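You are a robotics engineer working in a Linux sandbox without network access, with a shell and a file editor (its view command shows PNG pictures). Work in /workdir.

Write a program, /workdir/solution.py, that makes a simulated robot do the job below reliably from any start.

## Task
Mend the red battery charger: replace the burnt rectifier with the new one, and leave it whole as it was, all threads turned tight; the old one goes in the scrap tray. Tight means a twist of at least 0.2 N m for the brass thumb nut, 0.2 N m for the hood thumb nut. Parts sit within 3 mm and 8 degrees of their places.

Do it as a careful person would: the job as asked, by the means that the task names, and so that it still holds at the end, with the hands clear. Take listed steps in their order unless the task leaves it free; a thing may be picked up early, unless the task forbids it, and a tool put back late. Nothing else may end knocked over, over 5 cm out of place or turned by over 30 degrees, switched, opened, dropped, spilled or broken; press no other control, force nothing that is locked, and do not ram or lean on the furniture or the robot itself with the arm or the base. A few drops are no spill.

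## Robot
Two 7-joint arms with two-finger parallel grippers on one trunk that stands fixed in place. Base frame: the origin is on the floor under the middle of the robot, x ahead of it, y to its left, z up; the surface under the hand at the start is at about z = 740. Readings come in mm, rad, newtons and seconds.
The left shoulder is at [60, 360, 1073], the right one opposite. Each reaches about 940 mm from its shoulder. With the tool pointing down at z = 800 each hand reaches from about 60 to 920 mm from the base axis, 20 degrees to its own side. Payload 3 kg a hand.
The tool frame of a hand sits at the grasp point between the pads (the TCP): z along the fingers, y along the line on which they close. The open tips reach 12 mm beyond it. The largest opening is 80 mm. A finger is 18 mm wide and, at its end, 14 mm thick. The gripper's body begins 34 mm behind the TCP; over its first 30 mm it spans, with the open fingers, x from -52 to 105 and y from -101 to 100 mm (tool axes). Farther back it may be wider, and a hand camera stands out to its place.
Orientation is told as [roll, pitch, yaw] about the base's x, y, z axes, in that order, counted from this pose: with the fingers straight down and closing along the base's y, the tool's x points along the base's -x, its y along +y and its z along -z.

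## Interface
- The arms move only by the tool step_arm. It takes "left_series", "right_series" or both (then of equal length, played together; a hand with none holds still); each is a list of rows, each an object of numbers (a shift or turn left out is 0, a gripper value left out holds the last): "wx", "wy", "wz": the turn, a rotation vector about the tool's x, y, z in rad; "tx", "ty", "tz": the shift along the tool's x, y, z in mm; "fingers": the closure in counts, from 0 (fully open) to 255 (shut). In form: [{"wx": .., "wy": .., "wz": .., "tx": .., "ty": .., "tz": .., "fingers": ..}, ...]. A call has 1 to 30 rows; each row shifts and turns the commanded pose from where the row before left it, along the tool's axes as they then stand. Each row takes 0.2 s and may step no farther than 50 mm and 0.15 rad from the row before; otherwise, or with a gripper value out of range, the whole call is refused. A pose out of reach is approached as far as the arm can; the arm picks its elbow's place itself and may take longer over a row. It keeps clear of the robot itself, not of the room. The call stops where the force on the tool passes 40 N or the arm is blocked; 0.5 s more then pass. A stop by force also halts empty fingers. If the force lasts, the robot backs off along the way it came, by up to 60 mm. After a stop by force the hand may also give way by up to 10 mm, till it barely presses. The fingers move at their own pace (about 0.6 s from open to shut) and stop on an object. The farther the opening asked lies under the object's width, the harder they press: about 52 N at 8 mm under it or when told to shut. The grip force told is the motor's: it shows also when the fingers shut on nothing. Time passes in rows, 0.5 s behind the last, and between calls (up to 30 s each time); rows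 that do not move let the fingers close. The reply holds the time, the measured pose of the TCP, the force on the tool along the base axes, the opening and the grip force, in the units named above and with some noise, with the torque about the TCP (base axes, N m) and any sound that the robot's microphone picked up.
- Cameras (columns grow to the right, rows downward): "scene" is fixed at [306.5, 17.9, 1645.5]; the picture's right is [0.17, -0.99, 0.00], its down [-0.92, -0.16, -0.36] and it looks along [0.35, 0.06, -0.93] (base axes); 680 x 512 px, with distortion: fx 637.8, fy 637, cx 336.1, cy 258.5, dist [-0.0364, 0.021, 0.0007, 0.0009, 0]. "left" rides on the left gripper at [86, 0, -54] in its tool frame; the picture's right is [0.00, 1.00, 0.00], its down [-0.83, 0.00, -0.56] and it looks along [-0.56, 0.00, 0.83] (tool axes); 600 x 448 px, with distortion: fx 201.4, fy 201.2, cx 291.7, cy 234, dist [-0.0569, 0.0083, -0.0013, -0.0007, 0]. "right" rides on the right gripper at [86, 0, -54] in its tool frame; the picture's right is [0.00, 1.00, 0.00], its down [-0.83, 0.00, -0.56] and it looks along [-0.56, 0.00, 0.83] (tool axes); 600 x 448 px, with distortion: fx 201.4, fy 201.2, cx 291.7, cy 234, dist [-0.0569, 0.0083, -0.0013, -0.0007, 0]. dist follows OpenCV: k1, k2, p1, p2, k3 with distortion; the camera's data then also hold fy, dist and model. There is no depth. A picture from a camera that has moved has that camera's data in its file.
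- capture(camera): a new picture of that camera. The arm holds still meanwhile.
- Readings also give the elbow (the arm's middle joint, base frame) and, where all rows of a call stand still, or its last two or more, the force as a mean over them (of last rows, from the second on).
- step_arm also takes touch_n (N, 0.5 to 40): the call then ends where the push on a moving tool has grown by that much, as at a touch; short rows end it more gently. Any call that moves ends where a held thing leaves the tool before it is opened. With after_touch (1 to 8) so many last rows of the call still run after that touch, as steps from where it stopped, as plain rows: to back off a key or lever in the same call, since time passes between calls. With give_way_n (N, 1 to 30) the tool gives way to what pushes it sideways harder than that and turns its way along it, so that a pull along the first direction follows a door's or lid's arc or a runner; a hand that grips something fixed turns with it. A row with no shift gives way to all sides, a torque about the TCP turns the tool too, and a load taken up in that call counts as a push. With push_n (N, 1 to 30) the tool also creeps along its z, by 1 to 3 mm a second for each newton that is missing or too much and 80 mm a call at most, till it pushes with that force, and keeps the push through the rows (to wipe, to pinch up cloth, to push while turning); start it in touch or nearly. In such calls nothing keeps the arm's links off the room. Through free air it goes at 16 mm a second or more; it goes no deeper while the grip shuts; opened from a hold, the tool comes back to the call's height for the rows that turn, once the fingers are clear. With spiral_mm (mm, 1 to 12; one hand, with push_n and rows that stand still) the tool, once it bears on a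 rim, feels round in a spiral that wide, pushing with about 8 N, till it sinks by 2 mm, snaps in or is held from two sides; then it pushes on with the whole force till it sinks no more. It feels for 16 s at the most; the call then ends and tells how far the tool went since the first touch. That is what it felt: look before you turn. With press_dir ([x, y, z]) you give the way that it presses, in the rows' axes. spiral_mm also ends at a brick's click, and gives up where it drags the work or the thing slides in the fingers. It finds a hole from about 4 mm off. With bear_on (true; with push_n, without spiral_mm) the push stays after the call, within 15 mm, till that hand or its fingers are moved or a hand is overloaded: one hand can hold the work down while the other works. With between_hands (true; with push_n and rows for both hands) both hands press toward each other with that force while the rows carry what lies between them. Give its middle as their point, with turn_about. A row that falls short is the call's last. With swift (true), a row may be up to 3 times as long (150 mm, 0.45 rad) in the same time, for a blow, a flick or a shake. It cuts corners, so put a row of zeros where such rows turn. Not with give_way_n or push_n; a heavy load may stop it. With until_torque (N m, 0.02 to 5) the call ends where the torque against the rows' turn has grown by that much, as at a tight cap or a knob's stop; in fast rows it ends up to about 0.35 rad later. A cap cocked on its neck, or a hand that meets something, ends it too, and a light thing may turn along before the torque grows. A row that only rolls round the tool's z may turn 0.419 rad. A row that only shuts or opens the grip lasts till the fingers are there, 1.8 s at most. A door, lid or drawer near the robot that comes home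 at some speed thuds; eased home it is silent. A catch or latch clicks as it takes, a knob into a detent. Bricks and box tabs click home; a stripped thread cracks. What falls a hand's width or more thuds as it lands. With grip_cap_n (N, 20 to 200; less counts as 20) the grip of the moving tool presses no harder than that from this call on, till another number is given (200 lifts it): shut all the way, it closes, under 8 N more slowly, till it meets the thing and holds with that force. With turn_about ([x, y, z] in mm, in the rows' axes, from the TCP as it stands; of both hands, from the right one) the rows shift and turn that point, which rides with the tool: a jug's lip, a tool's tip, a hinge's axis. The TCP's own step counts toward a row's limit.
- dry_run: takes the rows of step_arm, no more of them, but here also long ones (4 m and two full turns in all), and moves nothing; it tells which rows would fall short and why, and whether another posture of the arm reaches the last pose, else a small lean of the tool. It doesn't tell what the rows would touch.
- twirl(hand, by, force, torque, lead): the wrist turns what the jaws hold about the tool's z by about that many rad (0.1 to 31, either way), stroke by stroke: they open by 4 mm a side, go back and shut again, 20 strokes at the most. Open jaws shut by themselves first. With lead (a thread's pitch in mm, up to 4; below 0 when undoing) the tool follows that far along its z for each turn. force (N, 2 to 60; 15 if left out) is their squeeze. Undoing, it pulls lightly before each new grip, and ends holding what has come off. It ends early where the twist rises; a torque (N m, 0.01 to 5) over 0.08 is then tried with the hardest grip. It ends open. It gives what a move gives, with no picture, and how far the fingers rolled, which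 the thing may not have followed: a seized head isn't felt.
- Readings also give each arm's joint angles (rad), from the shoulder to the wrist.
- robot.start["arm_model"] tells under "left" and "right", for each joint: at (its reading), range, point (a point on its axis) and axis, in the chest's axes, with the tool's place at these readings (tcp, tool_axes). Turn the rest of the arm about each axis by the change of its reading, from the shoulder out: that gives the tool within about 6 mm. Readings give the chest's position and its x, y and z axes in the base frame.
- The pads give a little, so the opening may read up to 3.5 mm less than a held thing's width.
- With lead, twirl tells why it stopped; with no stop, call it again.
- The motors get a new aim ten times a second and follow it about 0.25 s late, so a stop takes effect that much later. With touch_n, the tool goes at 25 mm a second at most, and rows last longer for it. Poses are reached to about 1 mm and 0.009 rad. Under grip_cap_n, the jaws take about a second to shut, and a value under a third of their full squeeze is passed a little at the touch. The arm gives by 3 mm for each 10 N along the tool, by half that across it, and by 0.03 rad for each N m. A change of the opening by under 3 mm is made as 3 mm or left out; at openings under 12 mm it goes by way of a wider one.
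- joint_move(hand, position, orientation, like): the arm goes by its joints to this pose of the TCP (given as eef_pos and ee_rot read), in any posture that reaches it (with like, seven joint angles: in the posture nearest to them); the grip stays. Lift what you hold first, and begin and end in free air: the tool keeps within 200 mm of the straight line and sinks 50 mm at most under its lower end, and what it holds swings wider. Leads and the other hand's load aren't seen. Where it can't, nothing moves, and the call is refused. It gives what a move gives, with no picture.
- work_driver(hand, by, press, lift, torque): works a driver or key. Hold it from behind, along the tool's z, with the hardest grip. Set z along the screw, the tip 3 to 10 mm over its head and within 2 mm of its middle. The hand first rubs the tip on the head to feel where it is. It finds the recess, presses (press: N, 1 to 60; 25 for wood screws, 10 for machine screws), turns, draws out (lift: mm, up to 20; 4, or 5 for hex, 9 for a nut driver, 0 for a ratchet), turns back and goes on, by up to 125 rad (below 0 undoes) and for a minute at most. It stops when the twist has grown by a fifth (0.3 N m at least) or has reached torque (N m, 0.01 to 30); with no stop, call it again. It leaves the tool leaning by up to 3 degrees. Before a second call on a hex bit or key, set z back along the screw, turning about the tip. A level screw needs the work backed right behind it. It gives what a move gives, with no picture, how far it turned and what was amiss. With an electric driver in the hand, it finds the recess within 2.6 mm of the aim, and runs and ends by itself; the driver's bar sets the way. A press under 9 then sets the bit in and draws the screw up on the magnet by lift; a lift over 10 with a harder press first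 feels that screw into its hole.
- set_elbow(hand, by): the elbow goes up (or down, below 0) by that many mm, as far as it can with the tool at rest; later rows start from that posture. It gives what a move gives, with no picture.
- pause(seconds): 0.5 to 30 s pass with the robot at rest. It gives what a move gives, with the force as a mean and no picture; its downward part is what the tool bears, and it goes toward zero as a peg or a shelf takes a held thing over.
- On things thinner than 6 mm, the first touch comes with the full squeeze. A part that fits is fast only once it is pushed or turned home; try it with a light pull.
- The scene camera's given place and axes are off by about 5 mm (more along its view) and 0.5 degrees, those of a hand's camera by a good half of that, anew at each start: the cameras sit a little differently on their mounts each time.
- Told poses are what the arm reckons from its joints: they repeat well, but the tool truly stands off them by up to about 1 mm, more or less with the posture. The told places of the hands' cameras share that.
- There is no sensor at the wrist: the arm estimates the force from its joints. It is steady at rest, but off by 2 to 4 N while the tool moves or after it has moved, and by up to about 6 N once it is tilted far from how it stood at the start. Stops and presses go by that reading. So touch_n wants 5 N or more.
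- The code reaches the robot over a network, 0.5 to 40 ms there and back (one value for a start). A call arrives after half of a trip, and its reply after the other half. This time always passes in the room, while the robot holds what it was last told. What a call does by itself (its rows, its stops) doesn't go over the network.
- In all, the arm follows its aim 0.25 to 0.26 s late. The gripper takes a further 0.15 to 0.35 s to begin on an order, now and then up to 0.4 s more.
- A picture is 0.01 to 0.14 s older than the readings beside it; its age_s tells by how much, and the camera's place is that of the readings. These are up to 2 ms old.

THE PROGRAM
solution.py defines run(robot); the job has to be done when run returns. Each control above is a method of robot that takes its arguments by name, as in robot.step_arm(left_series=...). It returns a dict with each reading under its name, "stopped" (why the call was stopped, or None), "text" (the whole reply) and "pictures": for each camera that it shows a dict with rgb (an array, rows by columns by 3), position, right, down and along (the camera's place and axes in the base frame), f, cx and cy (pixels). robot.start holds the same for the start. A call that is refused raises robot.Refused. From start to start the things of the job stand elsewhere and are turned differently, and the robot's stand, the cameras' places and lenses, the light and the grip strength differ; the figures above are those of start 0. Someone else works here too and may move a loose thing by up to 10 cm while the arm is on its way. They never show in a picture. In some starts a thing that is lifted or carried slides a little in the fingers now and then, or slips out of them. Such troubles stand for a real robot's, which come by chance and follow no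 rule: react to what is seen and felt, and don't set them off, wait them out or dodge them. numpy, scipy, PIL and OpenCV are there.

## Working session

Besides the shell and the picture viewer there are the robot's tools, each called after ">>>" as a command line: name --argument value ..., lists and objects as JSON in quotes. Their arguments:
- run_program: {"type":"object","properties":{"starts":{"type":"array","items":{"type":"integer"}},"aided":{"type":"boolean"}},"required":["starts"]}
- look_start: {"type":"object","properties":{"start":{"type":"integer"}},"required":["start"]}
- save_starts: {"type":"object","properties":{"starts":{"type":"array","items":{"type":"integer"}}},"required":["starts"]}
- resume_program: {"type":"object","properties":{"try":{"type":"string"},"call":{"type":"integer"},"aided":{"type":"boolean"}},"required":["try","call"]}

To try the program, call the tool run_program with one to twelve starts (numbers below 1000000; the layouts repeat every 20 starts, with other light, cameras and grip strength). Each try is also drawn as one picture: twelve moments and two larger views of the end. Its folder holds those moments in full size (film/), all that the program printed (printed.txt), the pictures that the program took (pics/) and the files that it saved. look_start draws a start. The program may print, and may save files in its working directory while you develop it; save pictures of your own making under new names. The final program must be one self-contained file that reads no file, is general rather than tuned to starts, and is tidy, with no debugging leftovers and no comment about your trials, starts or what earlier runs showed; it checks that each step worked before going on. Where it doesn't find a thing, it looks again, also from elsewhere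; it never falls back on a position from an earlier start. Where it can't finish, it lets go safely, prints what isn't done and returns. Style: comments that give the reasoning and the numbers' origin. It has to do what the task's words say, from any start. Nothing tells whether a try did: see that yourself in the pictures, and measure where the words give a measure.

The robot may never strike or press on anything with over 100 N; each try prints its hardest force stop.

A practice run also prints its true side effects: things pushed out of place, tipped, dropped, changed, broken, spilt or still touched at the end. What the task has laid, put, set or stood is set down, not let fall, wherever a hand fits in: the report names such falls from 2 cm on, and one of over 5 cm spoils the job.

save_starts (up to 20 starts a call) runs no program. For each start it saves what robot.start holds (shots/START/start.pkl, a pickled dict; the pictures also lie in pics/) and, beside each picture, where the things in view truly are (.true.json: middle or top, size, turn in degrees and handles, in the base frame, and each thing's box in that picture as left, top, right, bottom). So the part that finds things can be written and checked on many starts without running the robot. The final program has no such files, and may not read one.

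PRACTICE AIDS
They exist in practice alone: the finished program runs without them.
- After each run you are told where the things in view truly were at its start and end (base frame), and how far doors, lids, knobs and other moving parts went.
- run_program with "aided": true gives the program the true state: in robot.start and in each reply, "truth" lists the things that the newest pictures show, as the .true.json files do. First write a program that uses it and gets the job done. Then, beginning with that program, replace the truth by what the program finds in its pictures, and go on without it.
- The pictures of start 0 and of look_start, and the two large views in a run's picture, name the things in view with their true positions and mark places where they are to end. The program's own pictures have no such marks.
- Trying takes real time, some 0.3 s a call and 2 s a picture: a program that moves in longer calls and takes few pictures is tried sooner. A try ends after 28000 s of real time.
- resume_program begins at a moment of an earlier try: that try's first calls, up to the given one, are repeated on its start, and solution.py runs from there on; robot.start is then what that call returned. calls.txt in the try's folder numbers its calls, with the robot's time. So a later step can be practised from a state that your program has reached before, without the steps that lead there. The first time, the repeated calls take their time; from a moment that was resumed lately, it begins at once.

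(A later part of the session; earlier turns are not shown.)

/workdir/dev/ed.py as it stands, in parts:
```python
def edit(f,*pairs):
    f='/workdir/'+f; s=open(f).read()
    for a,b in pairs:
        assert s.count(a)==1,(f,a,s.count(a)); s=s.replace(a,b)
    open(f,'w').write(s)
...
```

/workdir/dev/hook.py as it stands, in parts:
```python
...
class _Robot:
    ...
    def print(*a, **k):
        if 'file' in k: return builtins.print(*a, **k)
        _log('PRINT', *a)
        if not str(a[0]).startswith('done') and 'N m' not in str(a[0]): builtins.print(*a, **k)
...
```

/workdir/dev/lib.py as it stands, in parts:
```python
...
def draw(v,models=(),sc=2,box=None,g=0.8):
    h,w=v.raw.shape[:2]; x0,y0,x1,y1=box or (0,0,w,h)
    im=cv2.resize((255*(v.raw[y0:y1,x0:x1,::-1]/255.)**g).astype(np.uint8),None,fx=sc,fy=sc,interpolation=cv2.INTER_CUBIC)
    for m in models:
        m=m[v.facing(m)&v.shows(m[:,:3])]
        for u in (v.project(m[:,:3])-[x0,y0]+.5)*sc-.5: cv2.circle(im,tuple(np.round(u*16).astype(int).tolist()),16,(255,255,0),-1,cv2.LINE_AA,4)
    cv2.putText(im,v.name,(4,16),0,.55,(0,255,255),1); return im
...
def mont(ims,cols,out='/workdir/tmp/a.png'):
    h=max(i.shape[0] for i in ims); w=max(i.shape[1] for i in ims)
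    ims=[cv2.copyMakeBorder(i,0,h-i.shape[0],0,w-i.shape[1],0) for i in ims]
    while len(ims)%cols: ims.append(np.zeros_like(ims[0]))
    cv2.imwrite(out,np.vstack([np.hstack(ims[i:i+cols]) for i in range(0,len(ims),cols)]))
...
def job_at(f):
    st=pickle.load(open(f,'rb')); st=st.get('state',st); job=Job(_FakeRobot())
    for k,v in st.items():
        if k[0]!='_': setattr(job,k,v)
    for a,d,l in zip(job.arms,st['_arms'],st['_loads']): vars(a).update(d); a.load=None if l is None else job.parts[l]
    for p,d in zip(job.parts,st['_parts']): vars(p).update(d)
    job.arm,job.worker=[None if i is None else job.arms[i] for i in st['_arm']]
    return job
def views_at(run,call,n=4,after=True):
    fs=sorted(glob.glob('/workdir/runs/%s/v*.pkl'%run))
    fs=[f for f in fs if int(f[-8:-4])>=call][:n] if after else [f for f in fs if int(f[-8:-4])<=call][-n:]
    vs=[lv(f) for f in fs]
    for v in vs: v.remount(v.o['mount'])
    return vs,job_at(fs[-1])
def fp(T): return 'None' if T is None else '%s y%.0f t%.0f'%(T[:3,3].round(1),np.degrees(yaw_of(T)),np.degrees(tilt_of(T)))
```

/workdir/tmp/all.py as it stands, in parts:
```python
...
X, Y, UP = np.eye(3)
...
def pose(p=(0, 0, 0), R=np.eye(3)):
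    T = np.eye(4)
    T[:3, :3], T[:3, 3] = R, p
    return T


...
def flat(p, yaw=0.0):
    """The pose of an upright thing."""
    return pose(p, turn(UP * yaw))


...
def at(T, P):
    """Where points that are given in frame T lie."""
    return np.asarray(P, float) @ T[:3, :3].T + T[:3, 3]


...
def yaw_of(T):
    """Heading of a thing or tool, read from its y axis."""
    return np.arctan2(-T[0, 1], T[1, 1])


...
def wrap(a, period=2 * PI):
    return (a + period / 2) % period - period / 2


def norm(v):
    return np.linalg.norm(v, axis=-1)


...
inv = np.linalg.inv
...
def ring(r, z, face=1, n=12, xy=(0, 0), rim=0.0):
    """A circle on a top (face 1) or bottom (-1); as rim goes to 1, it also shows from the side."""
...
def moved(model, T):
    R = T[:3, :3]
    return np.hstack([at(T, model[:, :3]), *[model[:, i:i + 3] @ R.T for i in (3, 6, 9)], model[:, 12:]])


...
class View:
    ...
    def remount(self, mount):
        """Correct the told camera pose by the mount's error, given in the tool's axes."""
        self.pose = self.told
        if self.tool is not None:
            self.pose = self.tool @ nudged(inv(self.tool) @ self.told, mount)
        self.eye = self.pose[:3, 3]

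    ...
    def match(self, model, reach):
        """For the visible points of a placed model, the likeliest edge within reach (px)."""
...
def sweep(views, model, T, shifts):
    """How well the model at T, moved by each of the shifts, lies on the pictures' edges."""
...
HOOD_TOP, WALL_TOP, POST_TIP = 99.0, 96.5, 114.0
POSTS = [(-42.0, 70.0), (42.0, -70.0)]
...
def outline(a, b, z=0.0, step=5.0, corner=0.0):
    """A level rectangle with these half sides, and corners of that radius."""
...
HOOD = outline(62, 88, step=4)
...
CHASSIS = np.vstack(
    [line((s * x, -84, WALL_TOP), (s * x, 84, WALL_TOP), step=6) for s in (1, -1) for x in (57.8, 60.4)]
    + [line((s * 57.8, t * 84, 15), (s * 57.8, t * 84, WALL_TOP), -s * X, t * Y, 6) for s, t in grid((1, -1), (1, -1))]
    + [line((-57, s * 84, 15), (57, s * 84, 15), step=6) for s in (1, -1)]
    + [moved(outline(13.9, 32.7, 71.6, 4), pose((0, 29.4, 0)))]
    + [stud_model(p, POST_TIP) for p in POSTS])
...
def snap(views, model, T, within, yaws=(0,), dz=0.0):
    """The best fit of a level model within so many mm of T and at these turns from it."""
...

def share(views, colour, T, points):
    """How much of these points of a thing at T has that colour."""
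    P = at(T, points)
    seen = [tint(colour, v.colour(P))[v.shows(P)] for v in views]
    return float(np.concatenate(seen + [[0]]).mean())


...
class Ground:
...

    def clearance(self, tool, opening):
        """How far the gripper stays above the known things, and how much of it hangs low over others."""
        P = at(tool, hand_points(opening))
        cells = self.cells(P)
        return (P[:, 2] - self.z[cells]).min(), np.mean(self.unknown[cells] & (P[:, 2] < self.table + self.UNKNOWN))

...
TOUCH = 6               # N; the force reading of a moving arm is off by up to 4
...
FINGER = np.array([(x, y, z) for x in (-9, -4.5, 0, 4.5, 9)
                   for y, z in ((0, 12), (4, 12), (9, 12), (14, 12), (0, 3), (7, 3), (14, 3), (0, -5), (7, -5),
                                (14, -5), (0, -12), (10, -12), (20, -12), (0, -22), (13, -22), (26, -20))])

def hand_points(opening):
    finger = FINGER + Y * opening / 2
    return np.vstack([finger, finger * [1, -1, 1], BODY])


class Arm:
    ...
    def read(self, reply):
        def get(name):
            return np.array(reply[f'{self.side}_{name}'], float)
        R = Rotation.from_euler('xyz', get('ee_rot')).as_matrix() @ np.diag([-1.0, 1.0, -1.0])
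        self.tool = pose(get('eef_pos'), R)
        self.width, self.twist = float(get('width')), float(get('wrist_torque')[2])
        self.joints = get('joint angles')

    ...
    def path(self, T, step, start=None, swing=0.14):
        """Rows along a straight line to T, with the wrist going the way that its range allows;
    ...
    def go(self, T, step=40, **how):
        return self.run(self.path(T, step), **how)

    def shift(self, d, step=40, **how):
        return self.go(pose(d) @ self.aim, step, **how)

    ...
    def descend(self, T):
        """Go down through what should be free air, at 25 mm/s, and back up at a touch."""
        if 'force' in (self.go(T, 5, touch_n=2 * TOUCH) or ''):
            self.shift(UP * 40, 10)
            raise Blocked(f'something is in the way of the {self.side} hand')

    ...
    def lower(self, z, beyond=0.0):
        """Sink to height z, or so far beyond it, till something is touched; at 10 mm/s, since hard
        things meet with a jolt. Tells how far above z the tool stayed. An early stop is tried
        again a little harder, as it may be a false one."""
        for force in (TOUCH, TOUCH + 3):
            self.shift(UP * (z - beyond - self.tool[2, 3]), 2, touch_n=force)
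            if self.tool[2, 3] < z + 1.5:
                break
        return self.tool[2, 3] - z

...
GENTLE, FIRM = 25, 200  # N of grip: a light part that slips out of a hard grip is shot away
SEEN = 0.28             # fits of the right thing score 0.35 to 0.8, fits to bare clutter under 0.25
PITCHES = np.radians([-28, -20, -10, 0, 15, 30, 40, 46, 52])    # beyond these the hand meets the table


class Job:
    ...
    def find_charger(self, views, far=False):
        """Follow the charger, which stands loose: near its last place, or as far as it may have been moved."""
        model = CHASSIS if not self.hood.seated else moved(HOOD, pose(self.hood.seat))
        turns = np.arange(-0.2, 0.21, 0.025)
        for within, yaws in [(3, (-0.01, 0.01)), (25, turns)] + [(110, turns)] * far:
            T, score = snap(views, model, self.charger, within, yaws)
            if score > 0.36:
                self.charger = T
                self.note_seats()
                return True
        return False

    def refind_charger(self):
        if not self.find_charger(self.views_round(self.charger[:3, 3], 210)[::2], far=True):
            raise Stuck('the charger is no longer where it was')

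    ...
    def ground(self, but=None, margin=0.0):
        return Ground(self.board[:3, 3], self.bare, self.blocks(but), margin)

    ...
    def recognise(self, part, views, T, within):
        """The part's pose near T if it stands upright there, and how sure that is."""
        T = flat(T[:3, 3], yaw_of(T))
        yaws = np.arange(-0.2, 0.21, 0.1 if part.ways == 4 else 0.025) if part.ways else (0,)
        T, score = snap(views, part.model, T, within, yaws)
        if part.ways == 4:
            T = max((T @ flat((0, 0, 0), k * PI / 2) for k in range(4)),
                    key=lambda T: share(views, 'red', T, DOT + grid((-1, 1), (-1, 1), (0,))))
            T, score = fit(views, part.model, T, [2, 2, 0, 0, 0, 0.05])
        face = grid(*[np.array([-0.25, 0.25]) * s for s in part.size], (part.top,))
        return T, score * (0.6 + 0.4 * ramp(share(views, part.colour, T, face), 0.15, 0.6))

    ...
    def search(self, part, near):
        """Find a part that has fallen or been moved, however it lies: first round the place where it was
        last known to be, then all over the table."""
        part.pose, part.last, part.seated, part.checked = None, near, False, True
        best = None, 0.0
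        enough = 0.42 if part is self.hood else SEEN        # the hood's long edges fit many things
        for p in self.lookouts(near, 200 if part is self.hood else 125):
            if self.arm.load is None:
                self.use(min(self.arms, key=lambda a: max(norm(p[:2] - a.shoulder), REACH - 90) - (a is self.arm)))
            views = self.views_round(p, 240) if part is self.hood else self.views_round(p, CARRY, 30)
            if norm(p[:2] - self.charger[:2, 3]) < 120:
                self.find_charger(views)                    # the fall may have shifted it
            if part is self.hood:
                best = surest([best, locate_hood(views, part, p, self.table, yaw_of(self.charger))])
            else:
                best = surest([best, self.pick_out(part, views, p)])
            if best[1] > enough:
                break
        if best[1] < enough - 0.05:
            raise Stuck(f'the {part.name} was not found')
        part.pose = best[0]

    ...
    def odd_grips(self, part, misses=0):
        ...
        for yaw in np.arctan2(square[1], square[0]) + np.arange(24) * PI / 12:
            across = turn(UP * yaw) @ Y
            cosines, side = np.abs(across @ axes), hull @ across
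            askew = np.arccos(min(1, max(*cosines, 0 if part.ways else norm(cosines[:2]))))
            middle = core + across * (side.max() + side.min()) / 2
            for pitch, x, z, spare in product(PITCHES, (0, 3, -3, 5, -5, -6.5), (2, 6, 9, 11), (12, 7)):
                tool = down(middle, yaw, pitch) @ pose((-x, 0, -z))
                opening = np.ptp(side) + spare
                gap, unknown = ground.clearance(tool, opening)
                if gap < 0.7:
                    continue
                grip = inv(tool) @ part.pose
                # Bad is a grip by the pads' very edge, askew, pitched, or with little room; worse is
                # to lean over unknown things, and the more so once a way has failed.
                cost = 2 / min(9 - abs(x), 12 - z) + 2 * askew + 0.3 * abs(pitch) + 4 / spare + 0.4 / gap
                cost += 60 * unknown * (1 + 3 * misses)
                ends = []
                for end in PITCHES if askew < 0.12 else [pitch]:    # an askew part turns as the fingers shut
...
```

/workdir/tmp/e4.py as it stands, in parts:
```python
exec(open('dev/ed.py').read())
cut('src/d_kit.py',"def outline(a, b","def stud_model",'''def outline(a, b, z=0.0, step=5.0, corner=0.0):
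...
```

```bash
cd /workdir && cat > tmp/t13.py <<'E'
exec(open('dev/lib.py').read())
ims=[]
for c in (521,533,561,567):
    vs,job=views_at('030_start138',c,1); v=vs[0]
    h=job.hood
    T=h.pose if h.pose is not None else job.arm.tool@h.grip
    ims.append(draw(v,[moved(HOOD,T)],1))
mont(ims,2)
E
python tmp/t13.py
```

```text
(no output)
```

View /workdir/tmp/a.png

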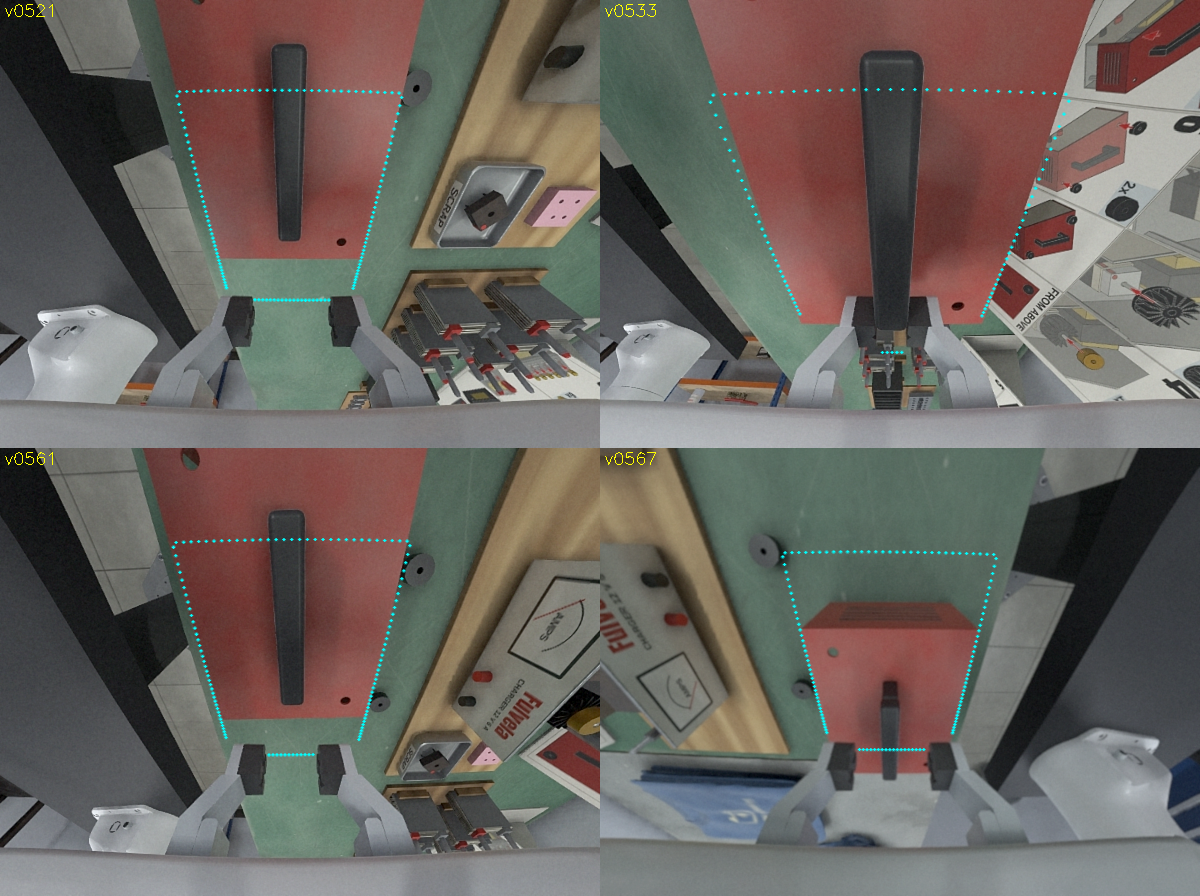

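```bash
cd /workdir && nproc && cat > tmp/t14.py <<'E'
exec(open('dev/lib.py').read())
import re,random
from multiprocessing import Pool
cv2.setNumThreads(1)
def weakest(views,model,T):
    return min(sweep(views,model[np.abs(model[:,k])<0.7],T,np.zeros((1,3)))[0] for k in (3,4))
def cases(pat):
    out=[]
    for f in sorted(glob.glob('runs/0[23][079]*/log.txt')):
        if f[5:8] not in ('027','029','030'): continue
        for l in open(f):
            m=re.match(r'\[ *(\d+).*'+pat,l)
            if m and os.path.exists(f[:-7]+'v%04d.pkl'%int(m.group(1))):
                g=re.findall(r'\[([-\d. ]+)\] y([-\d.]+) t([-\d.]+)',l)[-1]
                out.append((f.split('/')[1],int(m.group(1)),flat(np.array(g[0].split(),float),np.radians(float(g[1]))),float(g[2])))
    return out
def one(a):
    kind,(run,c,T,t)=a
    vs,job=views_at(run,c,1)
    if kind=='ch':
        model=CHASSIS if not job.hood.seated else moved(HOOD,pose(job.hood.seat)); kind+='H' if job.hood.seated else 'C'
    else: model=HOOD
    T,s=snap(vs,model,T,3,(-0.01,0.01)); r=[kind,run,c,s,weakest(vs,model,T)]
    rng=np.random.default_rng(c); f=[]
    for ax in (0,1,1):
        d=np.zeros(3); d[ax]=rng.choice([-1,1])*rng.uniform(15,100)
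        F,s=snap(vs,model,T@pose(d),8,(-0.01,0.01)); f.append((s,weakest(vs,model,F)))
    return r+[max(x[0] for x in f),max(x[1] for x in f)]
random.seed(1)
A=[('ch',c) for c in random.sample(cases('find_charger = True'),300)]+[('rec',c) for c in cases('recognise hood =')]+[('held',c) for c in cases('check_grip hood =')]
with Pool(8) as p: R=p.map(one,A)
pickle.dump(R,open('tmp/t14.pkl','wb'))
for k in ('chH','chC','rec','held'):
    a=np.array([r[3:] for r in R if r[0]==k and not (r[1]=='030_start138' and r[2]>500)]); print(k,len(a))
    for i,n in enumerate(('true','true weakest','false','false weakest')): print('  ',n,np.percentile(a[:,i],[0,2,5,10,50,90,98,100]))
E
time python tmp/t14.py
```

```text
2
chH 145
   true [0.3  0.46 0.51 0.54 0.66 0.75 0.79 0.84]
   true weakest [0.16 0.24 0.27 0.31 0.65 0.79 0.87 0.89]
   false [0.28 0.31 0.33 0.35 0.47 0.57 0.63 0.66]
   false weakest [0.02 0.04 0.07 0.1  0.33 0.48 0.52 0.63]
chC 153
   true [0.39 0.42 0.43 0.46 0.54 0.63 0.66 0.69]
   true weakest [0.45 0.48 0.49 0.52 0.62 0.7  0.76 0.81]
   false [0.16 0.18 0.19 0.21 0.28 0.4  0.48 0.52]
   false weakest [0.08 0.1  0.1  0.11 0.17 0.22 0.26 0.31]
rec 182
   true [0.23 0.46 0.58 0.62 0.76 0.82 0.85 0.86]
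   true weakest [0.07 0.42 0.66 0.68 0.81 0.88 0.9  0.9 ]
   false [0.21 0.33 0.36 0.39 0.47 0.57 0.62 0.64]
   false weakest [0.01 0.01 0.02 0.06 0.32 0.49 0.54 0.62]
held 29
   true [0.29 0.44 0.56 0.57 0.68 0.75 0.79 0.83]
   true weakest [0.32 0.46 0.59 0.62 0.66 0.71 0.73 0.76]
   false [0.13 0.25 0.37 0.41 0.51 0.64 0.67 0.68]
   false weakest [0.02 0.04 0.05 0.06 0.17 0.34 0.46 0.53]
real	0m42.225s
user	1m18.303s
sys	0m2.880s
```

```bash
cd /workdir && cat > tmp/t15.py <<'E'
exec(open('tmp/t14.py').read().split('def one')[0])
random.seed(2)
C=random.sample(cases('recognise hood ='),4)+[c for c in random.sample(cases('find_charger = True'),30) if views_at(c[0],c[1],1)[1].hood.seated][:4]+random.sample(cases('check_grip hood ='),1)
ims=[]
H=np.vstack([outline(7,46,33,3,3)]+[ring(3.2,0,xy=p) for p in POSTS])
for run,c,T,t in C:
    vs,job=views_at(run,c,1)
    ims.append(draw(vs[0],[moved(HOOD,T@pose(UP*(HOOD_TOP if T[2,3]<760 else 0))),moved(H,T@pose(UP*(HOOD_TOP if T[2,3]<760 else 0)))],1.3,(110,0,480,370)))
mont(ims,3)
E
python tmp/t15.py
```

```text
(no output)
```

View /workdir/tmp/a.png

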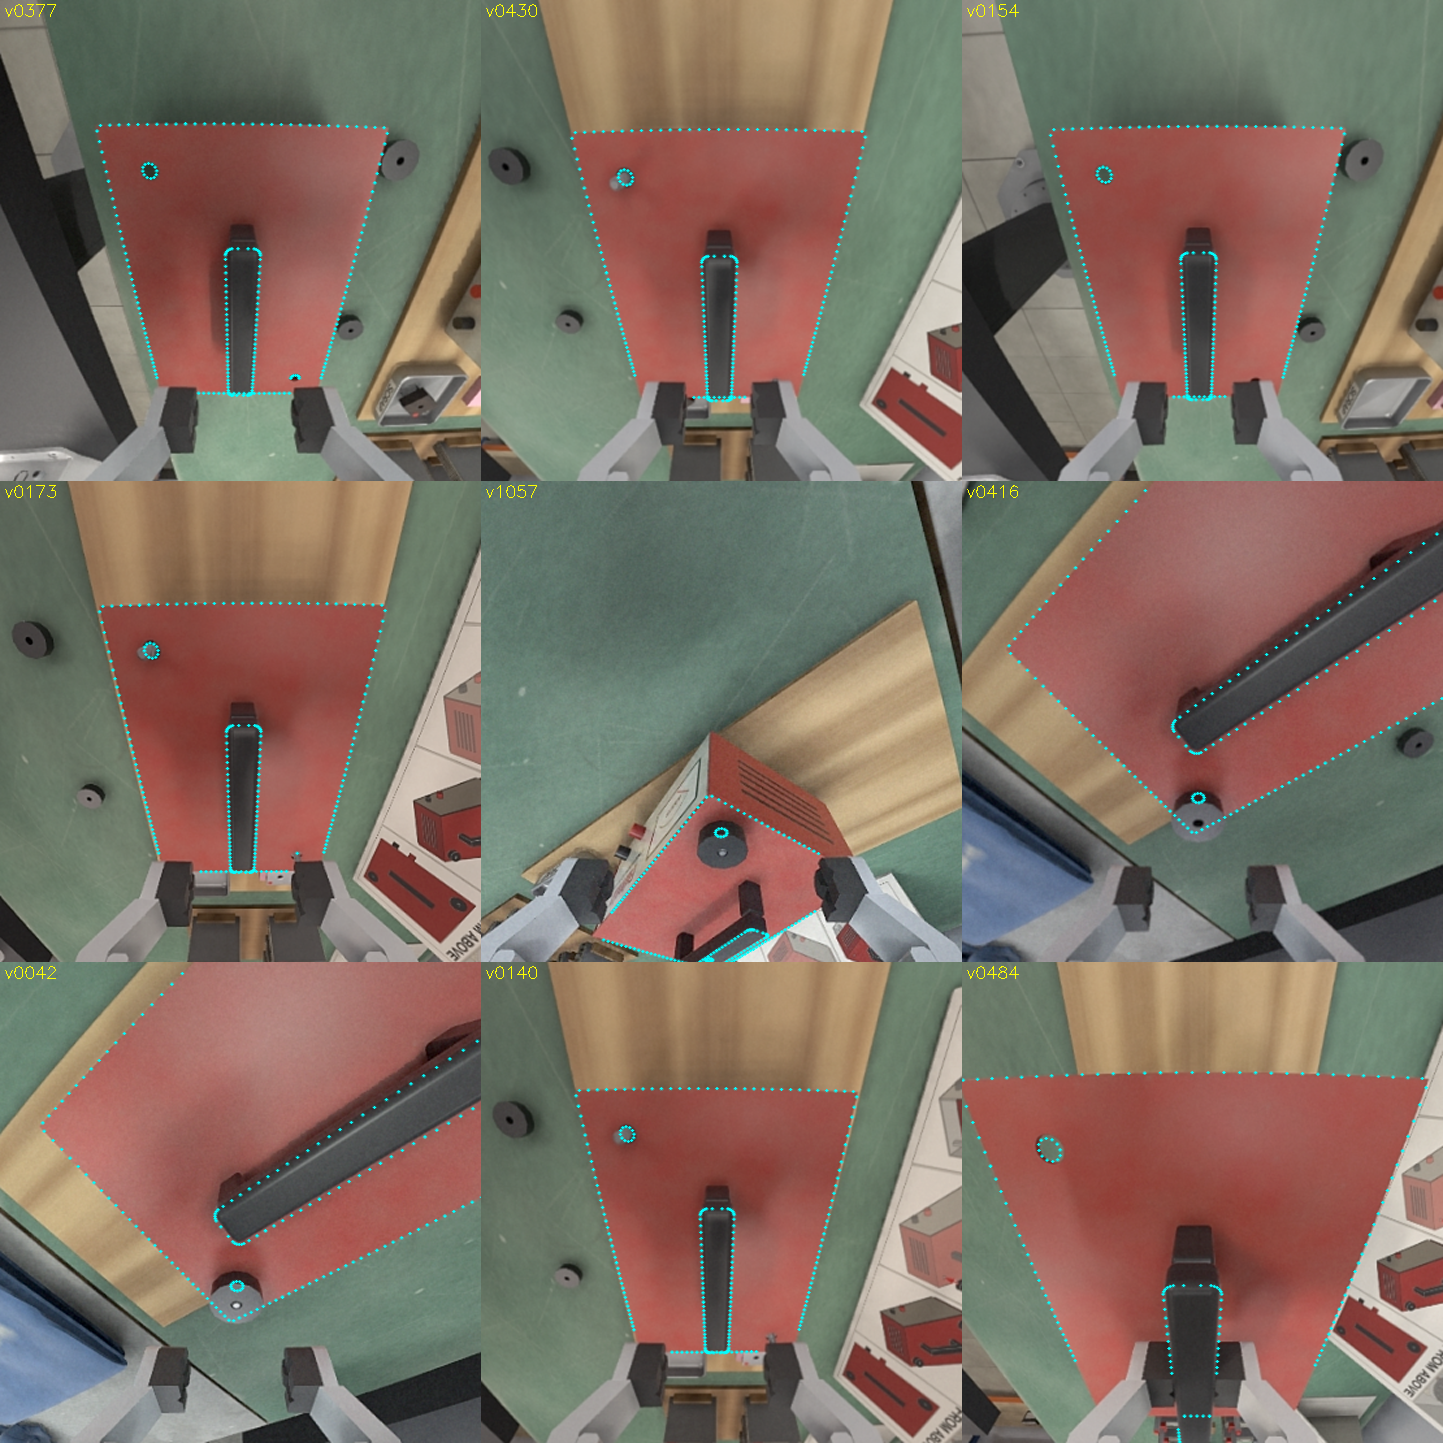

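```bash
cd /workdir && cat > tmp/t16.py <<'E'
exec(open('tmp/t14.py').read().split('def one')[0])
def ratio(views,model,T):
    steps=np.r_[-110:-5:1.0,6:111:1.0]
    shifts=np.vstack([np.zeros(3)]+[np.outer(steps,T[:3,k]) for k in (0,1)])
    s=sweep(views,model,T,shifts)
    return s[1:].max()/s[0]
def one(a):
    kind,(run,c,T,t)=a
    vs,job=views_at(run,c,1)
    if kind=='ch':
        model=CHASSIS if not job.hood.seated else moved(HOOD,pose(job.hood.seat)); kind+='H' if job.hood.seated else 'C'
    else: model=HOOD
    T,s=snap(vs,model,T,3,(-0.01,0.01)); r=[kind,run,c,s,ratio(vs,model,T)]
    rng=np.random.default_rng(c); f=[]
    for ax in (0,1,1,2):
        d=np.zeros(3); d[:2]=rng.uniform(-7,7,2)
        for k in ((ax,) if ax<2 else (0,1)): d[k]=rng.choice([-1,1])*rng.uniform(15,100 if ax<2 else 70)
        F,s=snap(vs,model,T@flat(d,rng.uniform(-.1,.1)),8,np.arange(-0.2,0.21,0.025))
        if norm(F[:2,3]-T[:2,3])>3: f.append((s,ratio(vs,model,F),ax,*at(inv(T),F[:3,3])[:2],wrap(yaw_of(F)-yaw_of(T))))
    return r+[f]
random.seed(1)
A=[('ch',c) for c in random.sample(cases('find_charger = True'),300)]+[('rec',c) for c in cases('recognise hood =')]
with Pool(2) as p: R=p.map(one,A)
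for k in ('chH','chC','rec'):
    Q=[r for r in R if r[0]==k and not (r[1]=='030_start138' and r[2]>500) and r[3]>0.38]
    print(k,len(Q),'true ratio',np.percentile([r[4] for r in Q],[0,50,90,95,98,100]))
    F=np.array([x for r in Q for x in r[5] if x[0]>(0.36 if k!='rec' else .28)]); print('   false passing',len(F),'of',sum(len(r[5]) for r in Q),np.percentile(F[:,1],[0,1,2,5,10,50]))
    print(F[np.argsort(F[:,1])[:4]])
E
time python tmp/t16.py
```

```text
chH 144 true ratio [0.65 0.81 0.94 0.97 1.   1.26]
   false passing 271 of 576 [0.89 0.99 1.04 1.11 1.2  1.48]
[[  0.4    0.89   0.    26.93   0.54  -0.06]
 [  0.38   0.94   0.    21.59   0.88   0.06]
 [  0.43   0.98   0.    52.78  -2.01  -0.15]
 [  0.39   0.99   1.     5.58 -88.46   0.27]]
chC 153 true ratio [0.52 0.69 0.74 0.75 0.75 0.77]
   false passing 49 of 612 [1.32 1.32 1.32 1.32 1.41 1.59]
[[  0.53   1.32   1.    -0.01  17.83  -0.  ]
 [  0.53   1.32   1.    -0.01  17.91  -0.  ]
 [  0.4    1.32   1.    -0.06 -11.54  -0.  ]
 [  0.48   1.32   1.     0.    29.63   0.  ]]
rec 178 true ratio [0.59 0.73 0.81 0.82 0.84 0.87]
   false passing 545 of 711 [0.9  0.96 1.   1.17 1.26 1.68]
[[ 0.37  0.9   0.   21.49  2.31  0.07]
 [ 0.38  0.9   0.   35.11  2.35  0.05]
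 [ 0.38  0.91  0.   61.72  3.88  0.13]
 [ 0.36  0.93  0.   37.01 -0.96 -0.07]]
real	3m54.947s
user	7m28.025s
sys	0m4.742s
```

```bash
cd /workdir && cat dev/ed.py && cat > tmp/e5.py <<'E'
exec(open('dev/ed.py').read())
edit('e_find',('''def share(views, colour, T, points):''','''def slid(views, model, T):
    """Long straight edges still fit after the thing has been moved along them. Tells whether some
    place farther along one of its axes fits better than T."""
    steps = np.r_[0, -110:-5, 6:111]
    return sweep(views, model, T, np.vstack([np.outer(steps, T[:3, k]) for k in (0, 1)])).argmax() > 0


def share(views, colour, T, points):'''),
('''    def clearance(self, tool, opening):
        """How far the gripper stays above the known things, and how much of it hangs low over others."""
        P = at(tool, hand_points(opening))''','''    def clearance(self, tool, *openings):
        """How far the gripper stays above the known things, and how much of it hangs low over others."""
        P = at(tool, hand_points(*openings))'''))
edit('f_arm',('''def hand_points(opening):
    finger = FINGER + Y * opening / 2
''','''def hand_points(*openings):
    finger = np.vstack([FINGER + Y * opening / 2 for opening in openings])
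'''),
('''        if 'force' in (self.go(T, 5, touch_n=2 * TOUCH) or ''):
''','''        why = self.go(T, 5, touch_n=2 * TOUCH) or ''
        if 'force' in why or 'blocked' in why:
'''),
('''            self.shift(UP * (z - beyond - self.tool[2, 3]), 2, touch_n=force)
            if self.tool[2, 3] < z + 1.5:
''','''            why = self.shift(UP * (z - beyond - self.tool[2, 3]), 2, touch_n=force) or ''
            if self.tool[2, 3] < z + 1.5 or 'blocked' in why:
'''))
edit('g_job',('''SEEN = 0.28             # fits of the right thing score 0.35 to 0.8, fits to bare clutter under 0.25
''','''SEEN = 0.28             # fits of the right thing score 0.35 to 0.8, fits to bare clutter under 0.25
HOOD_SEEN = 0.42        # the hood scores over 0.5, and its long edges fit many things
'''),
('''        model = CHASSIS if not self.hood.seated else moved(HOOD, pose(self.hood.seat))
''','''        model, enough = (moved(HOOD, pose(self.hood.seat)), HOOD_SEEN) if self.hood.seated else (CHASSIS, 0.36)
'''),
('''            if score > 0.36:
                self.charger = T''','''            if score > 0.36 if within > 100 else score > enough and not slid(views, model, T):
                self.charger = T'''),
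('''        if part.ways == 4:
            T = max(''','''        if part is self.hood and (score < HOOD_SEEN or slid(views, HOOD, T)):
            return T, 0.0
        if part.ways == 4:
            T = max('''),
('''        enough = 0.42 if part is self.hood else SEEN        # the hood's long edges fit many things
''','''        enough = HOOD_SEEN if part is self.hood else SEEN
'''),
('''                gap, unknown = ground.clearance(tool, opening)
                if gap < 0.7:''','''                gap, unknown = ground.clearance(tool, opening, min(np.ptp(side), part.span))    # open and shut
                if gap < 0.7:'''))
E
python tmp/e5.py && cat > tmp/t17.py <<'E'
exec(open('tmp/t14.py').read().split('def one')[0])
import time
def one(a):
    run,c,seated=a
    vs,job=views_at(run,c,4,after=False)
    if seated:
        job=job_at('runs/%s/ck01.pkl'%run)
        for v in vs: v.remount(job.worker.mount)
    T0=job.charger.copy(); out=[]
    job.find_charger(vs[::2],far=True); out.append(norm(job.charger[:3,3]-T0[:3,3])); T0=job.charger.copy()
    rng=np.random.default_rng(c+int(run[-3:]))
    for ax in (0,1,2):
        d=np.zeros(3); d[:2]=rng.uniform(-7,7,2)
        for k in ((ax,) if ax<2 else (0,1)): d[k]=rng.choice([-1,1])*rng.uniform(15,100 if ax<2 else 70)
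        job.charger=T0@flat(d,rng.uniform(-.1,.1)); t=time.time()
        ok=job.find_charger(vs[::2],far=True); out.append(norm(job.charger[:3,3]-T0[:3,3]) if ok else -1)
    return run,c,np.round(out,1),round(time.time()-t)
A=[]
for f in sorted(glob.glob('runs/030*/log.txt')):
    L=open(f).read()
    A.append((f.split('/')[1],int(re.search(r'\[ *(\d+).*< calibrate',L).group(1)),True))
    for m in re.finditer(r'> refind_charger[\s\S]*?\[ *(\d+) [^\n]*< find_charger',L): A.append((f.split('/')[1],int(m.group(1)),False))
with Pool(2) as p:
    for r in p.map(one,A): print(r)
E
time python tmp/t17.py
```

```text
def edit(f,*pairs):
    f='/workdir/'+f; s=open(f).read()
    for a,b in pairs:
        assert s.count(a)==1,(f,a,s.count(a)); s=s.replace(a,b)
    open(f,'w').write(s)
def cut(f,a,b,new):
    f='/workdir/'+f; s=open(f).read(); assert s.count(a)==1,(f,a,s.count(a)); i=s.index(a); j=s.index(b,i) if b else len(s)
    open(f,'w').write(s[:i]+new+s[j:])Traceback (most recent call last):
  File "/workdir/tmp/e5.py", line 2, in <module>
    edit('e_find',('''def share(views, colour, T, points):''','''def slid(views, model, T):
    ~~~~^^^^^^^^^^^^^^^^^^^^^^^^^^^^^^^^^^^^^^^^^^^^^^^^^^^^^^^^^^^^^^^^^^^^^^^^^^^^^^^^^^^
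        """Long straight edges still fit after the thing has been moved along them. Tells whether some
        ^^^^^^^^^^^^^^^^^^^^^^^^^^^^^^^^^^^^^^^^^^^^^^^^^^^^^^^^^^^^^^^^^^^^^^^^^^^^^^^^^^^^^^^^^^^^^^
    ...<9 lines>...
            """How far the gripper stays above the known things, and how much of it hangs low over others."""
            ^^^^^^^^^^^^^^^^^^^^^^^^^^^^^^^^^^^^^^^^^^^^^^^^^^^^^^^^^^^^^^^^^^^^^^^^^^^^^^^^^^^^^^^^^^^^^^^^^
            P = at(tool, hand_points(*openings))'''))
            ^^^^^^^^^^^^^^^^^^^^^^^^^^^^^^^^^^^^^^^^^
  File "<string>", line 2, in edit
FileNotFoundError: [Errno 2] No such file or directory: '/workdir/e_find'
python3.13: can't open file '/workdir/tmp/t17.py': [Errno 2] No such file or directory

real	0m0.017s
user	0m0.017s
sys	0m0.000s
```

```bash
cd /workdir && sed -i "s/edit('\([a-z]_[a-z]*\)',/edit('src\/\1.py',/" tmp/e5.py && python tmp/e5.py && cat > tmp/t17.py <<'E'
exec(open('tmp/t14.py').read().split('def one')[0])
import time
def one(a):
    run,c,seated=a
    vs,job=views_at(run,c,4,after=False)
    if seated:
        job=job_at('runs/%s/ck01.pkl'%run)
        for v in vs: v.remount(job.worker.mount)
    T0=job.charger.copy(); out=[]
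    job.find_charger(vs[::2],far=True); out.append(norm(job.charger[:3,3]-T0[:3,3])); T0=job.charger.copy()
    rng=np.random.default_rng(c+int(run[-3:]))
    for ax in (0,1,2):
        d=np.zeros(3); d[:2]=rng.uniform(-7,7,2)
        for k in ((ax,) if ax<2 else (0,1)): d[k]=rng.choice([-1,1])*rng.uniform(15,100 if ax<2 else 70)
        job.charger=T0@flat(d,rng.uniform(-.1,.1)); t=time.time()
        ok=job.find_charger(vs[::2],far=True); out.append(norm(job.charger[:3,3]-T0[:3,3]) if ok else -1)
    return run,c,np.round(out,1),round(time.time()-t)
A=[]
for f in sorted(glob.glob('runs/030*/log.txt')):
    L=open(f).read()
    A.append((f.split('/')[1],int(re.search(r'\[ *(\d+).*< calibrate',L).group(1)),True))
    for m in re.finditer(r'> refind_charger[\s\S]*?\[ *(\d+) [^\n]*< find_charger',L): A.append((f.split('/')[1],int(m.group(1)),False))
with Pool(2) as p:
    for r in p.map(one,A): print(r)
E
time python tmp/t17.py
```

```text
('030_start132', 15, array([0.1, 0. , 0. , 0. ]), 1)
('030_start133', 15, array([0.1, 0. , 0. , 0. ]), 14)
('030_start134', 15, array([0.1, 0. , 0. , 0. ]), 14)
('030_start135', 18, array([0.1, 0. , 0. , 0. ]), 14)
('030_start136', 18, array([0.1, 0. , 0. , 0. ]), 14)
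('030_start137', 15, array([0.1, 0. , 0. , 0. ]), 15)
('030_start137', 107, array([0.5, 0. , 0. , 0. ]), 14)
('030_start138', 16, array([0.1, 0. , 0. , 0. ]), 15)
('030_start138', 613, array([1.4, 0. , 0. , 0. ]), 26)
('030_start138', 661, array([0.7, 0. , 0.3, 0.2]), 28)
('030_start139', 15, array([0.1, 0. , 0. , 0. ]), 15)
('030_start141', 16, array([0., 0., 0., 0.]), 13)
('030_start142', 16, array([0., 0., 0., 0.]), 14)
('030_start145', 16, array([0.1, 0. , 0. , 0. ]), 13)
('030_start148', 16, array([0., 0., 0., 0.]), 14)
real	5m31.993s
user	9m46.827s
sys	0m48.947s
```

```bash
cd /workdir && cat > tmp/t18.py <<'E'
# which things were found elsewhere than they had been left?
import re,glob
for f in sorted(glob.glob('runs/0[123]*/log.txt')):
    L=open(f).read().split('\n')
    for i,l in enumerate(L):
        if '> take' in l:
            rest=L[i+1:i+30]; 
            k=next((j for j,x in enumerate(rest) if '< recognise' in x),None)
            if k is None: continue
            s=float(re.search(r'([\d.]+)\) *$',rest[k]).group(1))
            if s<0.4 and '> search' in L[i+k+2]:
                e=next((j for j,x in enumerate(L[i+k+2:]) if '< take' in x),0)
                loc=[x for x in L[i+k+2:i+k+2+e] if '< locate' in x]
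                print(f[5:17],l[1:5],re.sub(r'\.\d\b','',l.split('> take')[1])[:44],s,'->',re.sub(r'\.\d\b','',loc[-1].split('locate')[1])[:45] if loc else None)
E
python tmp/t18.py
```

```text
018_start27/  359  hood nut True 0.21 -> None
019_start23/  382  hood True 0.06 -> None
020_start26/  196  heat sink False 0.28 -> None
020_start32/  194  heat sink False 0.29 -> None
020_start34/  199  heat sink False 0.29 -> None
020_start34/  266  new rectifier True 0.28 -> None
020_start36/  350  hood True 0.07 -> None
020_start45/  193  heat sink False 0.26 -> None
020_start45/  295  new rectifier True 0.01 -> None
024_start42/  494  hood nut left [513  40 754] y-35 t180 0.01 ->  ([507 -41.  747. ] y-1 t0, 0.67) views 4 1 s
024_start47/  386  hood nut right [462  90 754] y-35 t180 0.02 ->  ([462 166 746] y-0 t0, 0.51) views 4 1 s
024_start49/  369  hood left [402 121 849] y-89 t180 0.11 -> _hood ([384  37 820] y-0 t0, 0.71) views 4 3 
024_start53/  503  hood nut left [463.  139 754] y-35 t180 0.01 ->  ([466  59 747. ] y0 t0, 0.67) views 4 1 s
025_start46/  999  hood nut left [401  -9 754] y-30 t180 0.02 ->  ([309  16 747] y-0 t0, 0.64) views 4 1 s
025_start59/  106  hood nut left [449 141.  754] y-90 t180 0.01 ->  ([477 206 747] y-0 t0, 0.53) views 4 1 s
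025_start60/  734  new rectifier left [ 483 -211  764] y-51 t1 0.01 ->  ([ 397 -264  754] y35 t0, 0.65) views 4 1 s
025_start61/  284  heat sink left [623  84 822] y-89 t180 0.27 ->  ([681  59 859] y-107 t50, 0.10) views 4 1 s
025_start61/  432  heat sink left [403 -79 761] y-88 t180 0.01 ->  ([ 399 -145  750] y-6 t0, 0.59) views 4 1 s
026_start63/  444  heat sink left [623  34 823] y-90 t180 0.28 ->  ([565  88 859] y-85 t57, 0.11) views 4 1 s
026_start63/  762  hood nut left [305  -9 755] y179 t180 0.02 ->  ([364 -10 746] y-0 t0, 0.58) views 4 1 s
026_start63/  875  hood nut left [364 -10 755] y-31 t180 0.01 ->  ([242  -3 754] y-90 t131, 0.11) views 4 1 s
026_start64/  753  hood nut left [403  40 754] y-30 t180 0.01 ->  ([439 -36 745] y0 t0, 0.53) views 4 1 s
026_start69/  470  hood nut left [512 188 754] y-34 t180 0.05 ->  ([534 212 746] y0 t0, 0.51) views 4 2 s
026_start70/  571  hood nut right [462 -61 753] y144 t180 0.01 ->  ([486  13 746. ] y0 t0, 0.64) views 4 1 s
026_start72/  711  hood nut left [463  -9 754] y-34 t180 0.12 ->  ([451.  -13 747] y-0 t0, 0.64) views 4 1 s
027_start101  269  heat sink left [461 269 760] y-120 t180 0.03 ->  ([475 320 749] y3 t0, 0.69) views 4 1 s
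029_start112  571  hood nut left [461 139 754] y-35 t180 0.01 ->  ([476 233 746] y-1 t0, 0.62) views 4 1 s
029_start113  549  hood left [353  61 849] y-90 t180 0.08 -> _hood ([366 -33 820] y-0 t0, 0.83) views 4 3 
029_start115  607  hood nut right [463  90 754] y-35 t180 0.02 ->  ([353 150.  747] y-0 t0, 0.63) views 4 1 s
029_start115  705  hood nut right [353 149 754] y149 t180 0.02 ->  ([580  90 846] y1 t0, 0.48) views 4 1 s
029_start116  288  hood right [352 119 849] y89 t180 0.19 -> _hood ([306.   69.  820] y-0 t0, 0.80) views 
029_start116  634  hood nut right [463  89 754] y-35 t180 0.01 ->  ([403 -20 746] y179 t0, 0.63) views 4 1 s
029_start116  758  hood nut right [403 -20 754] y150 t180 0.06 ->  ([394 -51 747. ] y-179 t180, 0.59) views 4 1
029_start117  529  hood nut left [463 139.  754] y-35 t180 0.01 ->  ([417 214 747. ] y0 t0, 0.58) views 4 1 s
029_start119  455  hood nut left [461 139 754] y-35 t180 0.02 ->  ([478 193.  746] y0 t0, 0.53) views 4 1 s
029_start125  354  heat sink left [561 320 760] y-89 t180 0.03 ->  ([483 372 749] y-4 t0, 0.64) views 4 1 s
030_start139  665  heat sink left [402.   60 760] y-89 t180 0.03 ->  ([406 137 749] y-2 t0, 0.65) views 4 1 s
030_start148  516  brass nut left [572 -39 754] y-179 t180 0.02 ->  ([475 -52 746] y-0 t0, 0.79) views 4 1 s
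```

```bash
cd /workdir && grep -h "leant on\|was blocked" runs/0{25,26,29,30}*/log.txt -H | cut -c6-175 | sed -E 's/\{[^}]*\}//; s/F \[[^]]*\] Tz [-0-9.]*//' | awk '{k=substr($0,1,12); n=substr($0,23,4)+0; if(k!=p||n>q+3) print; p=k; q=n}'; cat > tmp/t19.py <<'E'
exec(open('dev/lib.py').read())
import re
for run,c in (('030_start148',278),('030_start148',303),('030_start148',329),('030_start141',341)):
    vs,job=views_at(run,c,1,after=False)
    l=[x for x in open('runs/%s/log.txt'%run) if x.startswith('[%4d'%c) and ' . ' in x][0]
    p,r=[eval(x) for x in re.findall(r'\[[-\d., ]+\]',l)[1:3]]
    T=pose(p,Rotation.from_euler('xyz',r).as_matrix()@np.diag([-1.,1,-1]))
    h=job.hood.pose
    print(run,c,'wrist',at(T,(0,0,-207)),'hood',fp(h),'gap',job.ground().clearance(T,50))
    print(at(inv(T),at(h,[(0,46,34),(0,0,34),(0,-46,34),(62,88,0),(62,0,0),(62,-88,0),(-62,88,0),(-62,-88,0)])).round().tolist())
E
python tmp/t19.py
```

```text
030_start141/log.txt:[ 341  661.4]    . l 16  [578.8, -101.8, 786.4] [0.005, 0.529, 2.871]  w 37.1 q 1.20 0.86 -0.44 1.90 0.22 0
030_start148/log.txt:[ 278  537.9]    . l 6  [628.9, 194.0, 803.8] [0.012, 0.704, -3.128]  w 53.2 q 0.64 0.68 -0.23 2.33 0.36 -0.5
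030_start148/log.txt:[ 303  568.0]    . l 6  [627.5, 197.4, 790.6] [0.002, 0.702, -3.133]  w 53.0 q 0.81 0.75 -0.46 2.34 0.09 -0.5
030_start148 278 wrist [494.9  194.66 961.58] hood [451.8 119.  819.8] y0 t0 gap (np.float64(39.67138454194628), np.float64(0.0))
[[-103.0, 28.0, -153.0], [-103.0, 74.0, -153.0], [-104.0, 120.0, -152.0], [-77.0, -14.0, -87.0], [-78.0, 74.0, -86.0], [-79.0, 162.0, -86.0], [-172.0, -14.0, -167.0], [-174.0, 162.0, -166.0]]
030_start148 303 wrist [493.83 196.67 948.65] hood [451.8 119.  819.8] y0 t0 gap (np.float64(26.7661320821436), np.float64(0.0))
[[-94.0, 31.0, -162.0], [-94.0, 77.0, -162.0], [-94.0, 123.0, -162.0], [-68.0, -10.0, -96.0], [-68.0, 78.0, -96.0], [-69.0, 166.0, -96.0], [-163.0, -11.0, -176.0], [-164.0, 165.0, -176.0]]
030_start148 329 wrist [498.1  161.79 923.79] hood [451.8 119.  819.8] y0 t0 gap (np.float64(-8.442725443478935), np.float64(0.0))
[[-79.0, -15.0, -182.0], [-88.0, 29.0, -189.0], [-97.0, 74.0, -197.0], [-46.0, -39.0, -110.0], [-64.0, 46.0, -125.0], [-81.0, 131.0, -140.0], [-138.0, -72.0, -187.0], [-173.0, 98.0, -216.0]]
030_start141 341 wrist [478.41 -72.88 965.1 ] hood [353.1 -62.1 820.3] y-0 t0 gap (np.float64(18.03001792939392), np.float64(0.02040816326530612))
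[[-173.0, -21.0, -180.0], [-163.0, 23.0, -174.0], [-152.0, 67.0, -167.0], [-148.0, -79.0, -126.0], [-128.0, 6.0, -114.0], [-108.0, 91.0, -102.0], [-252.0, -45.0, -187.0], [-211.0, 124.0, -162.0]]
```

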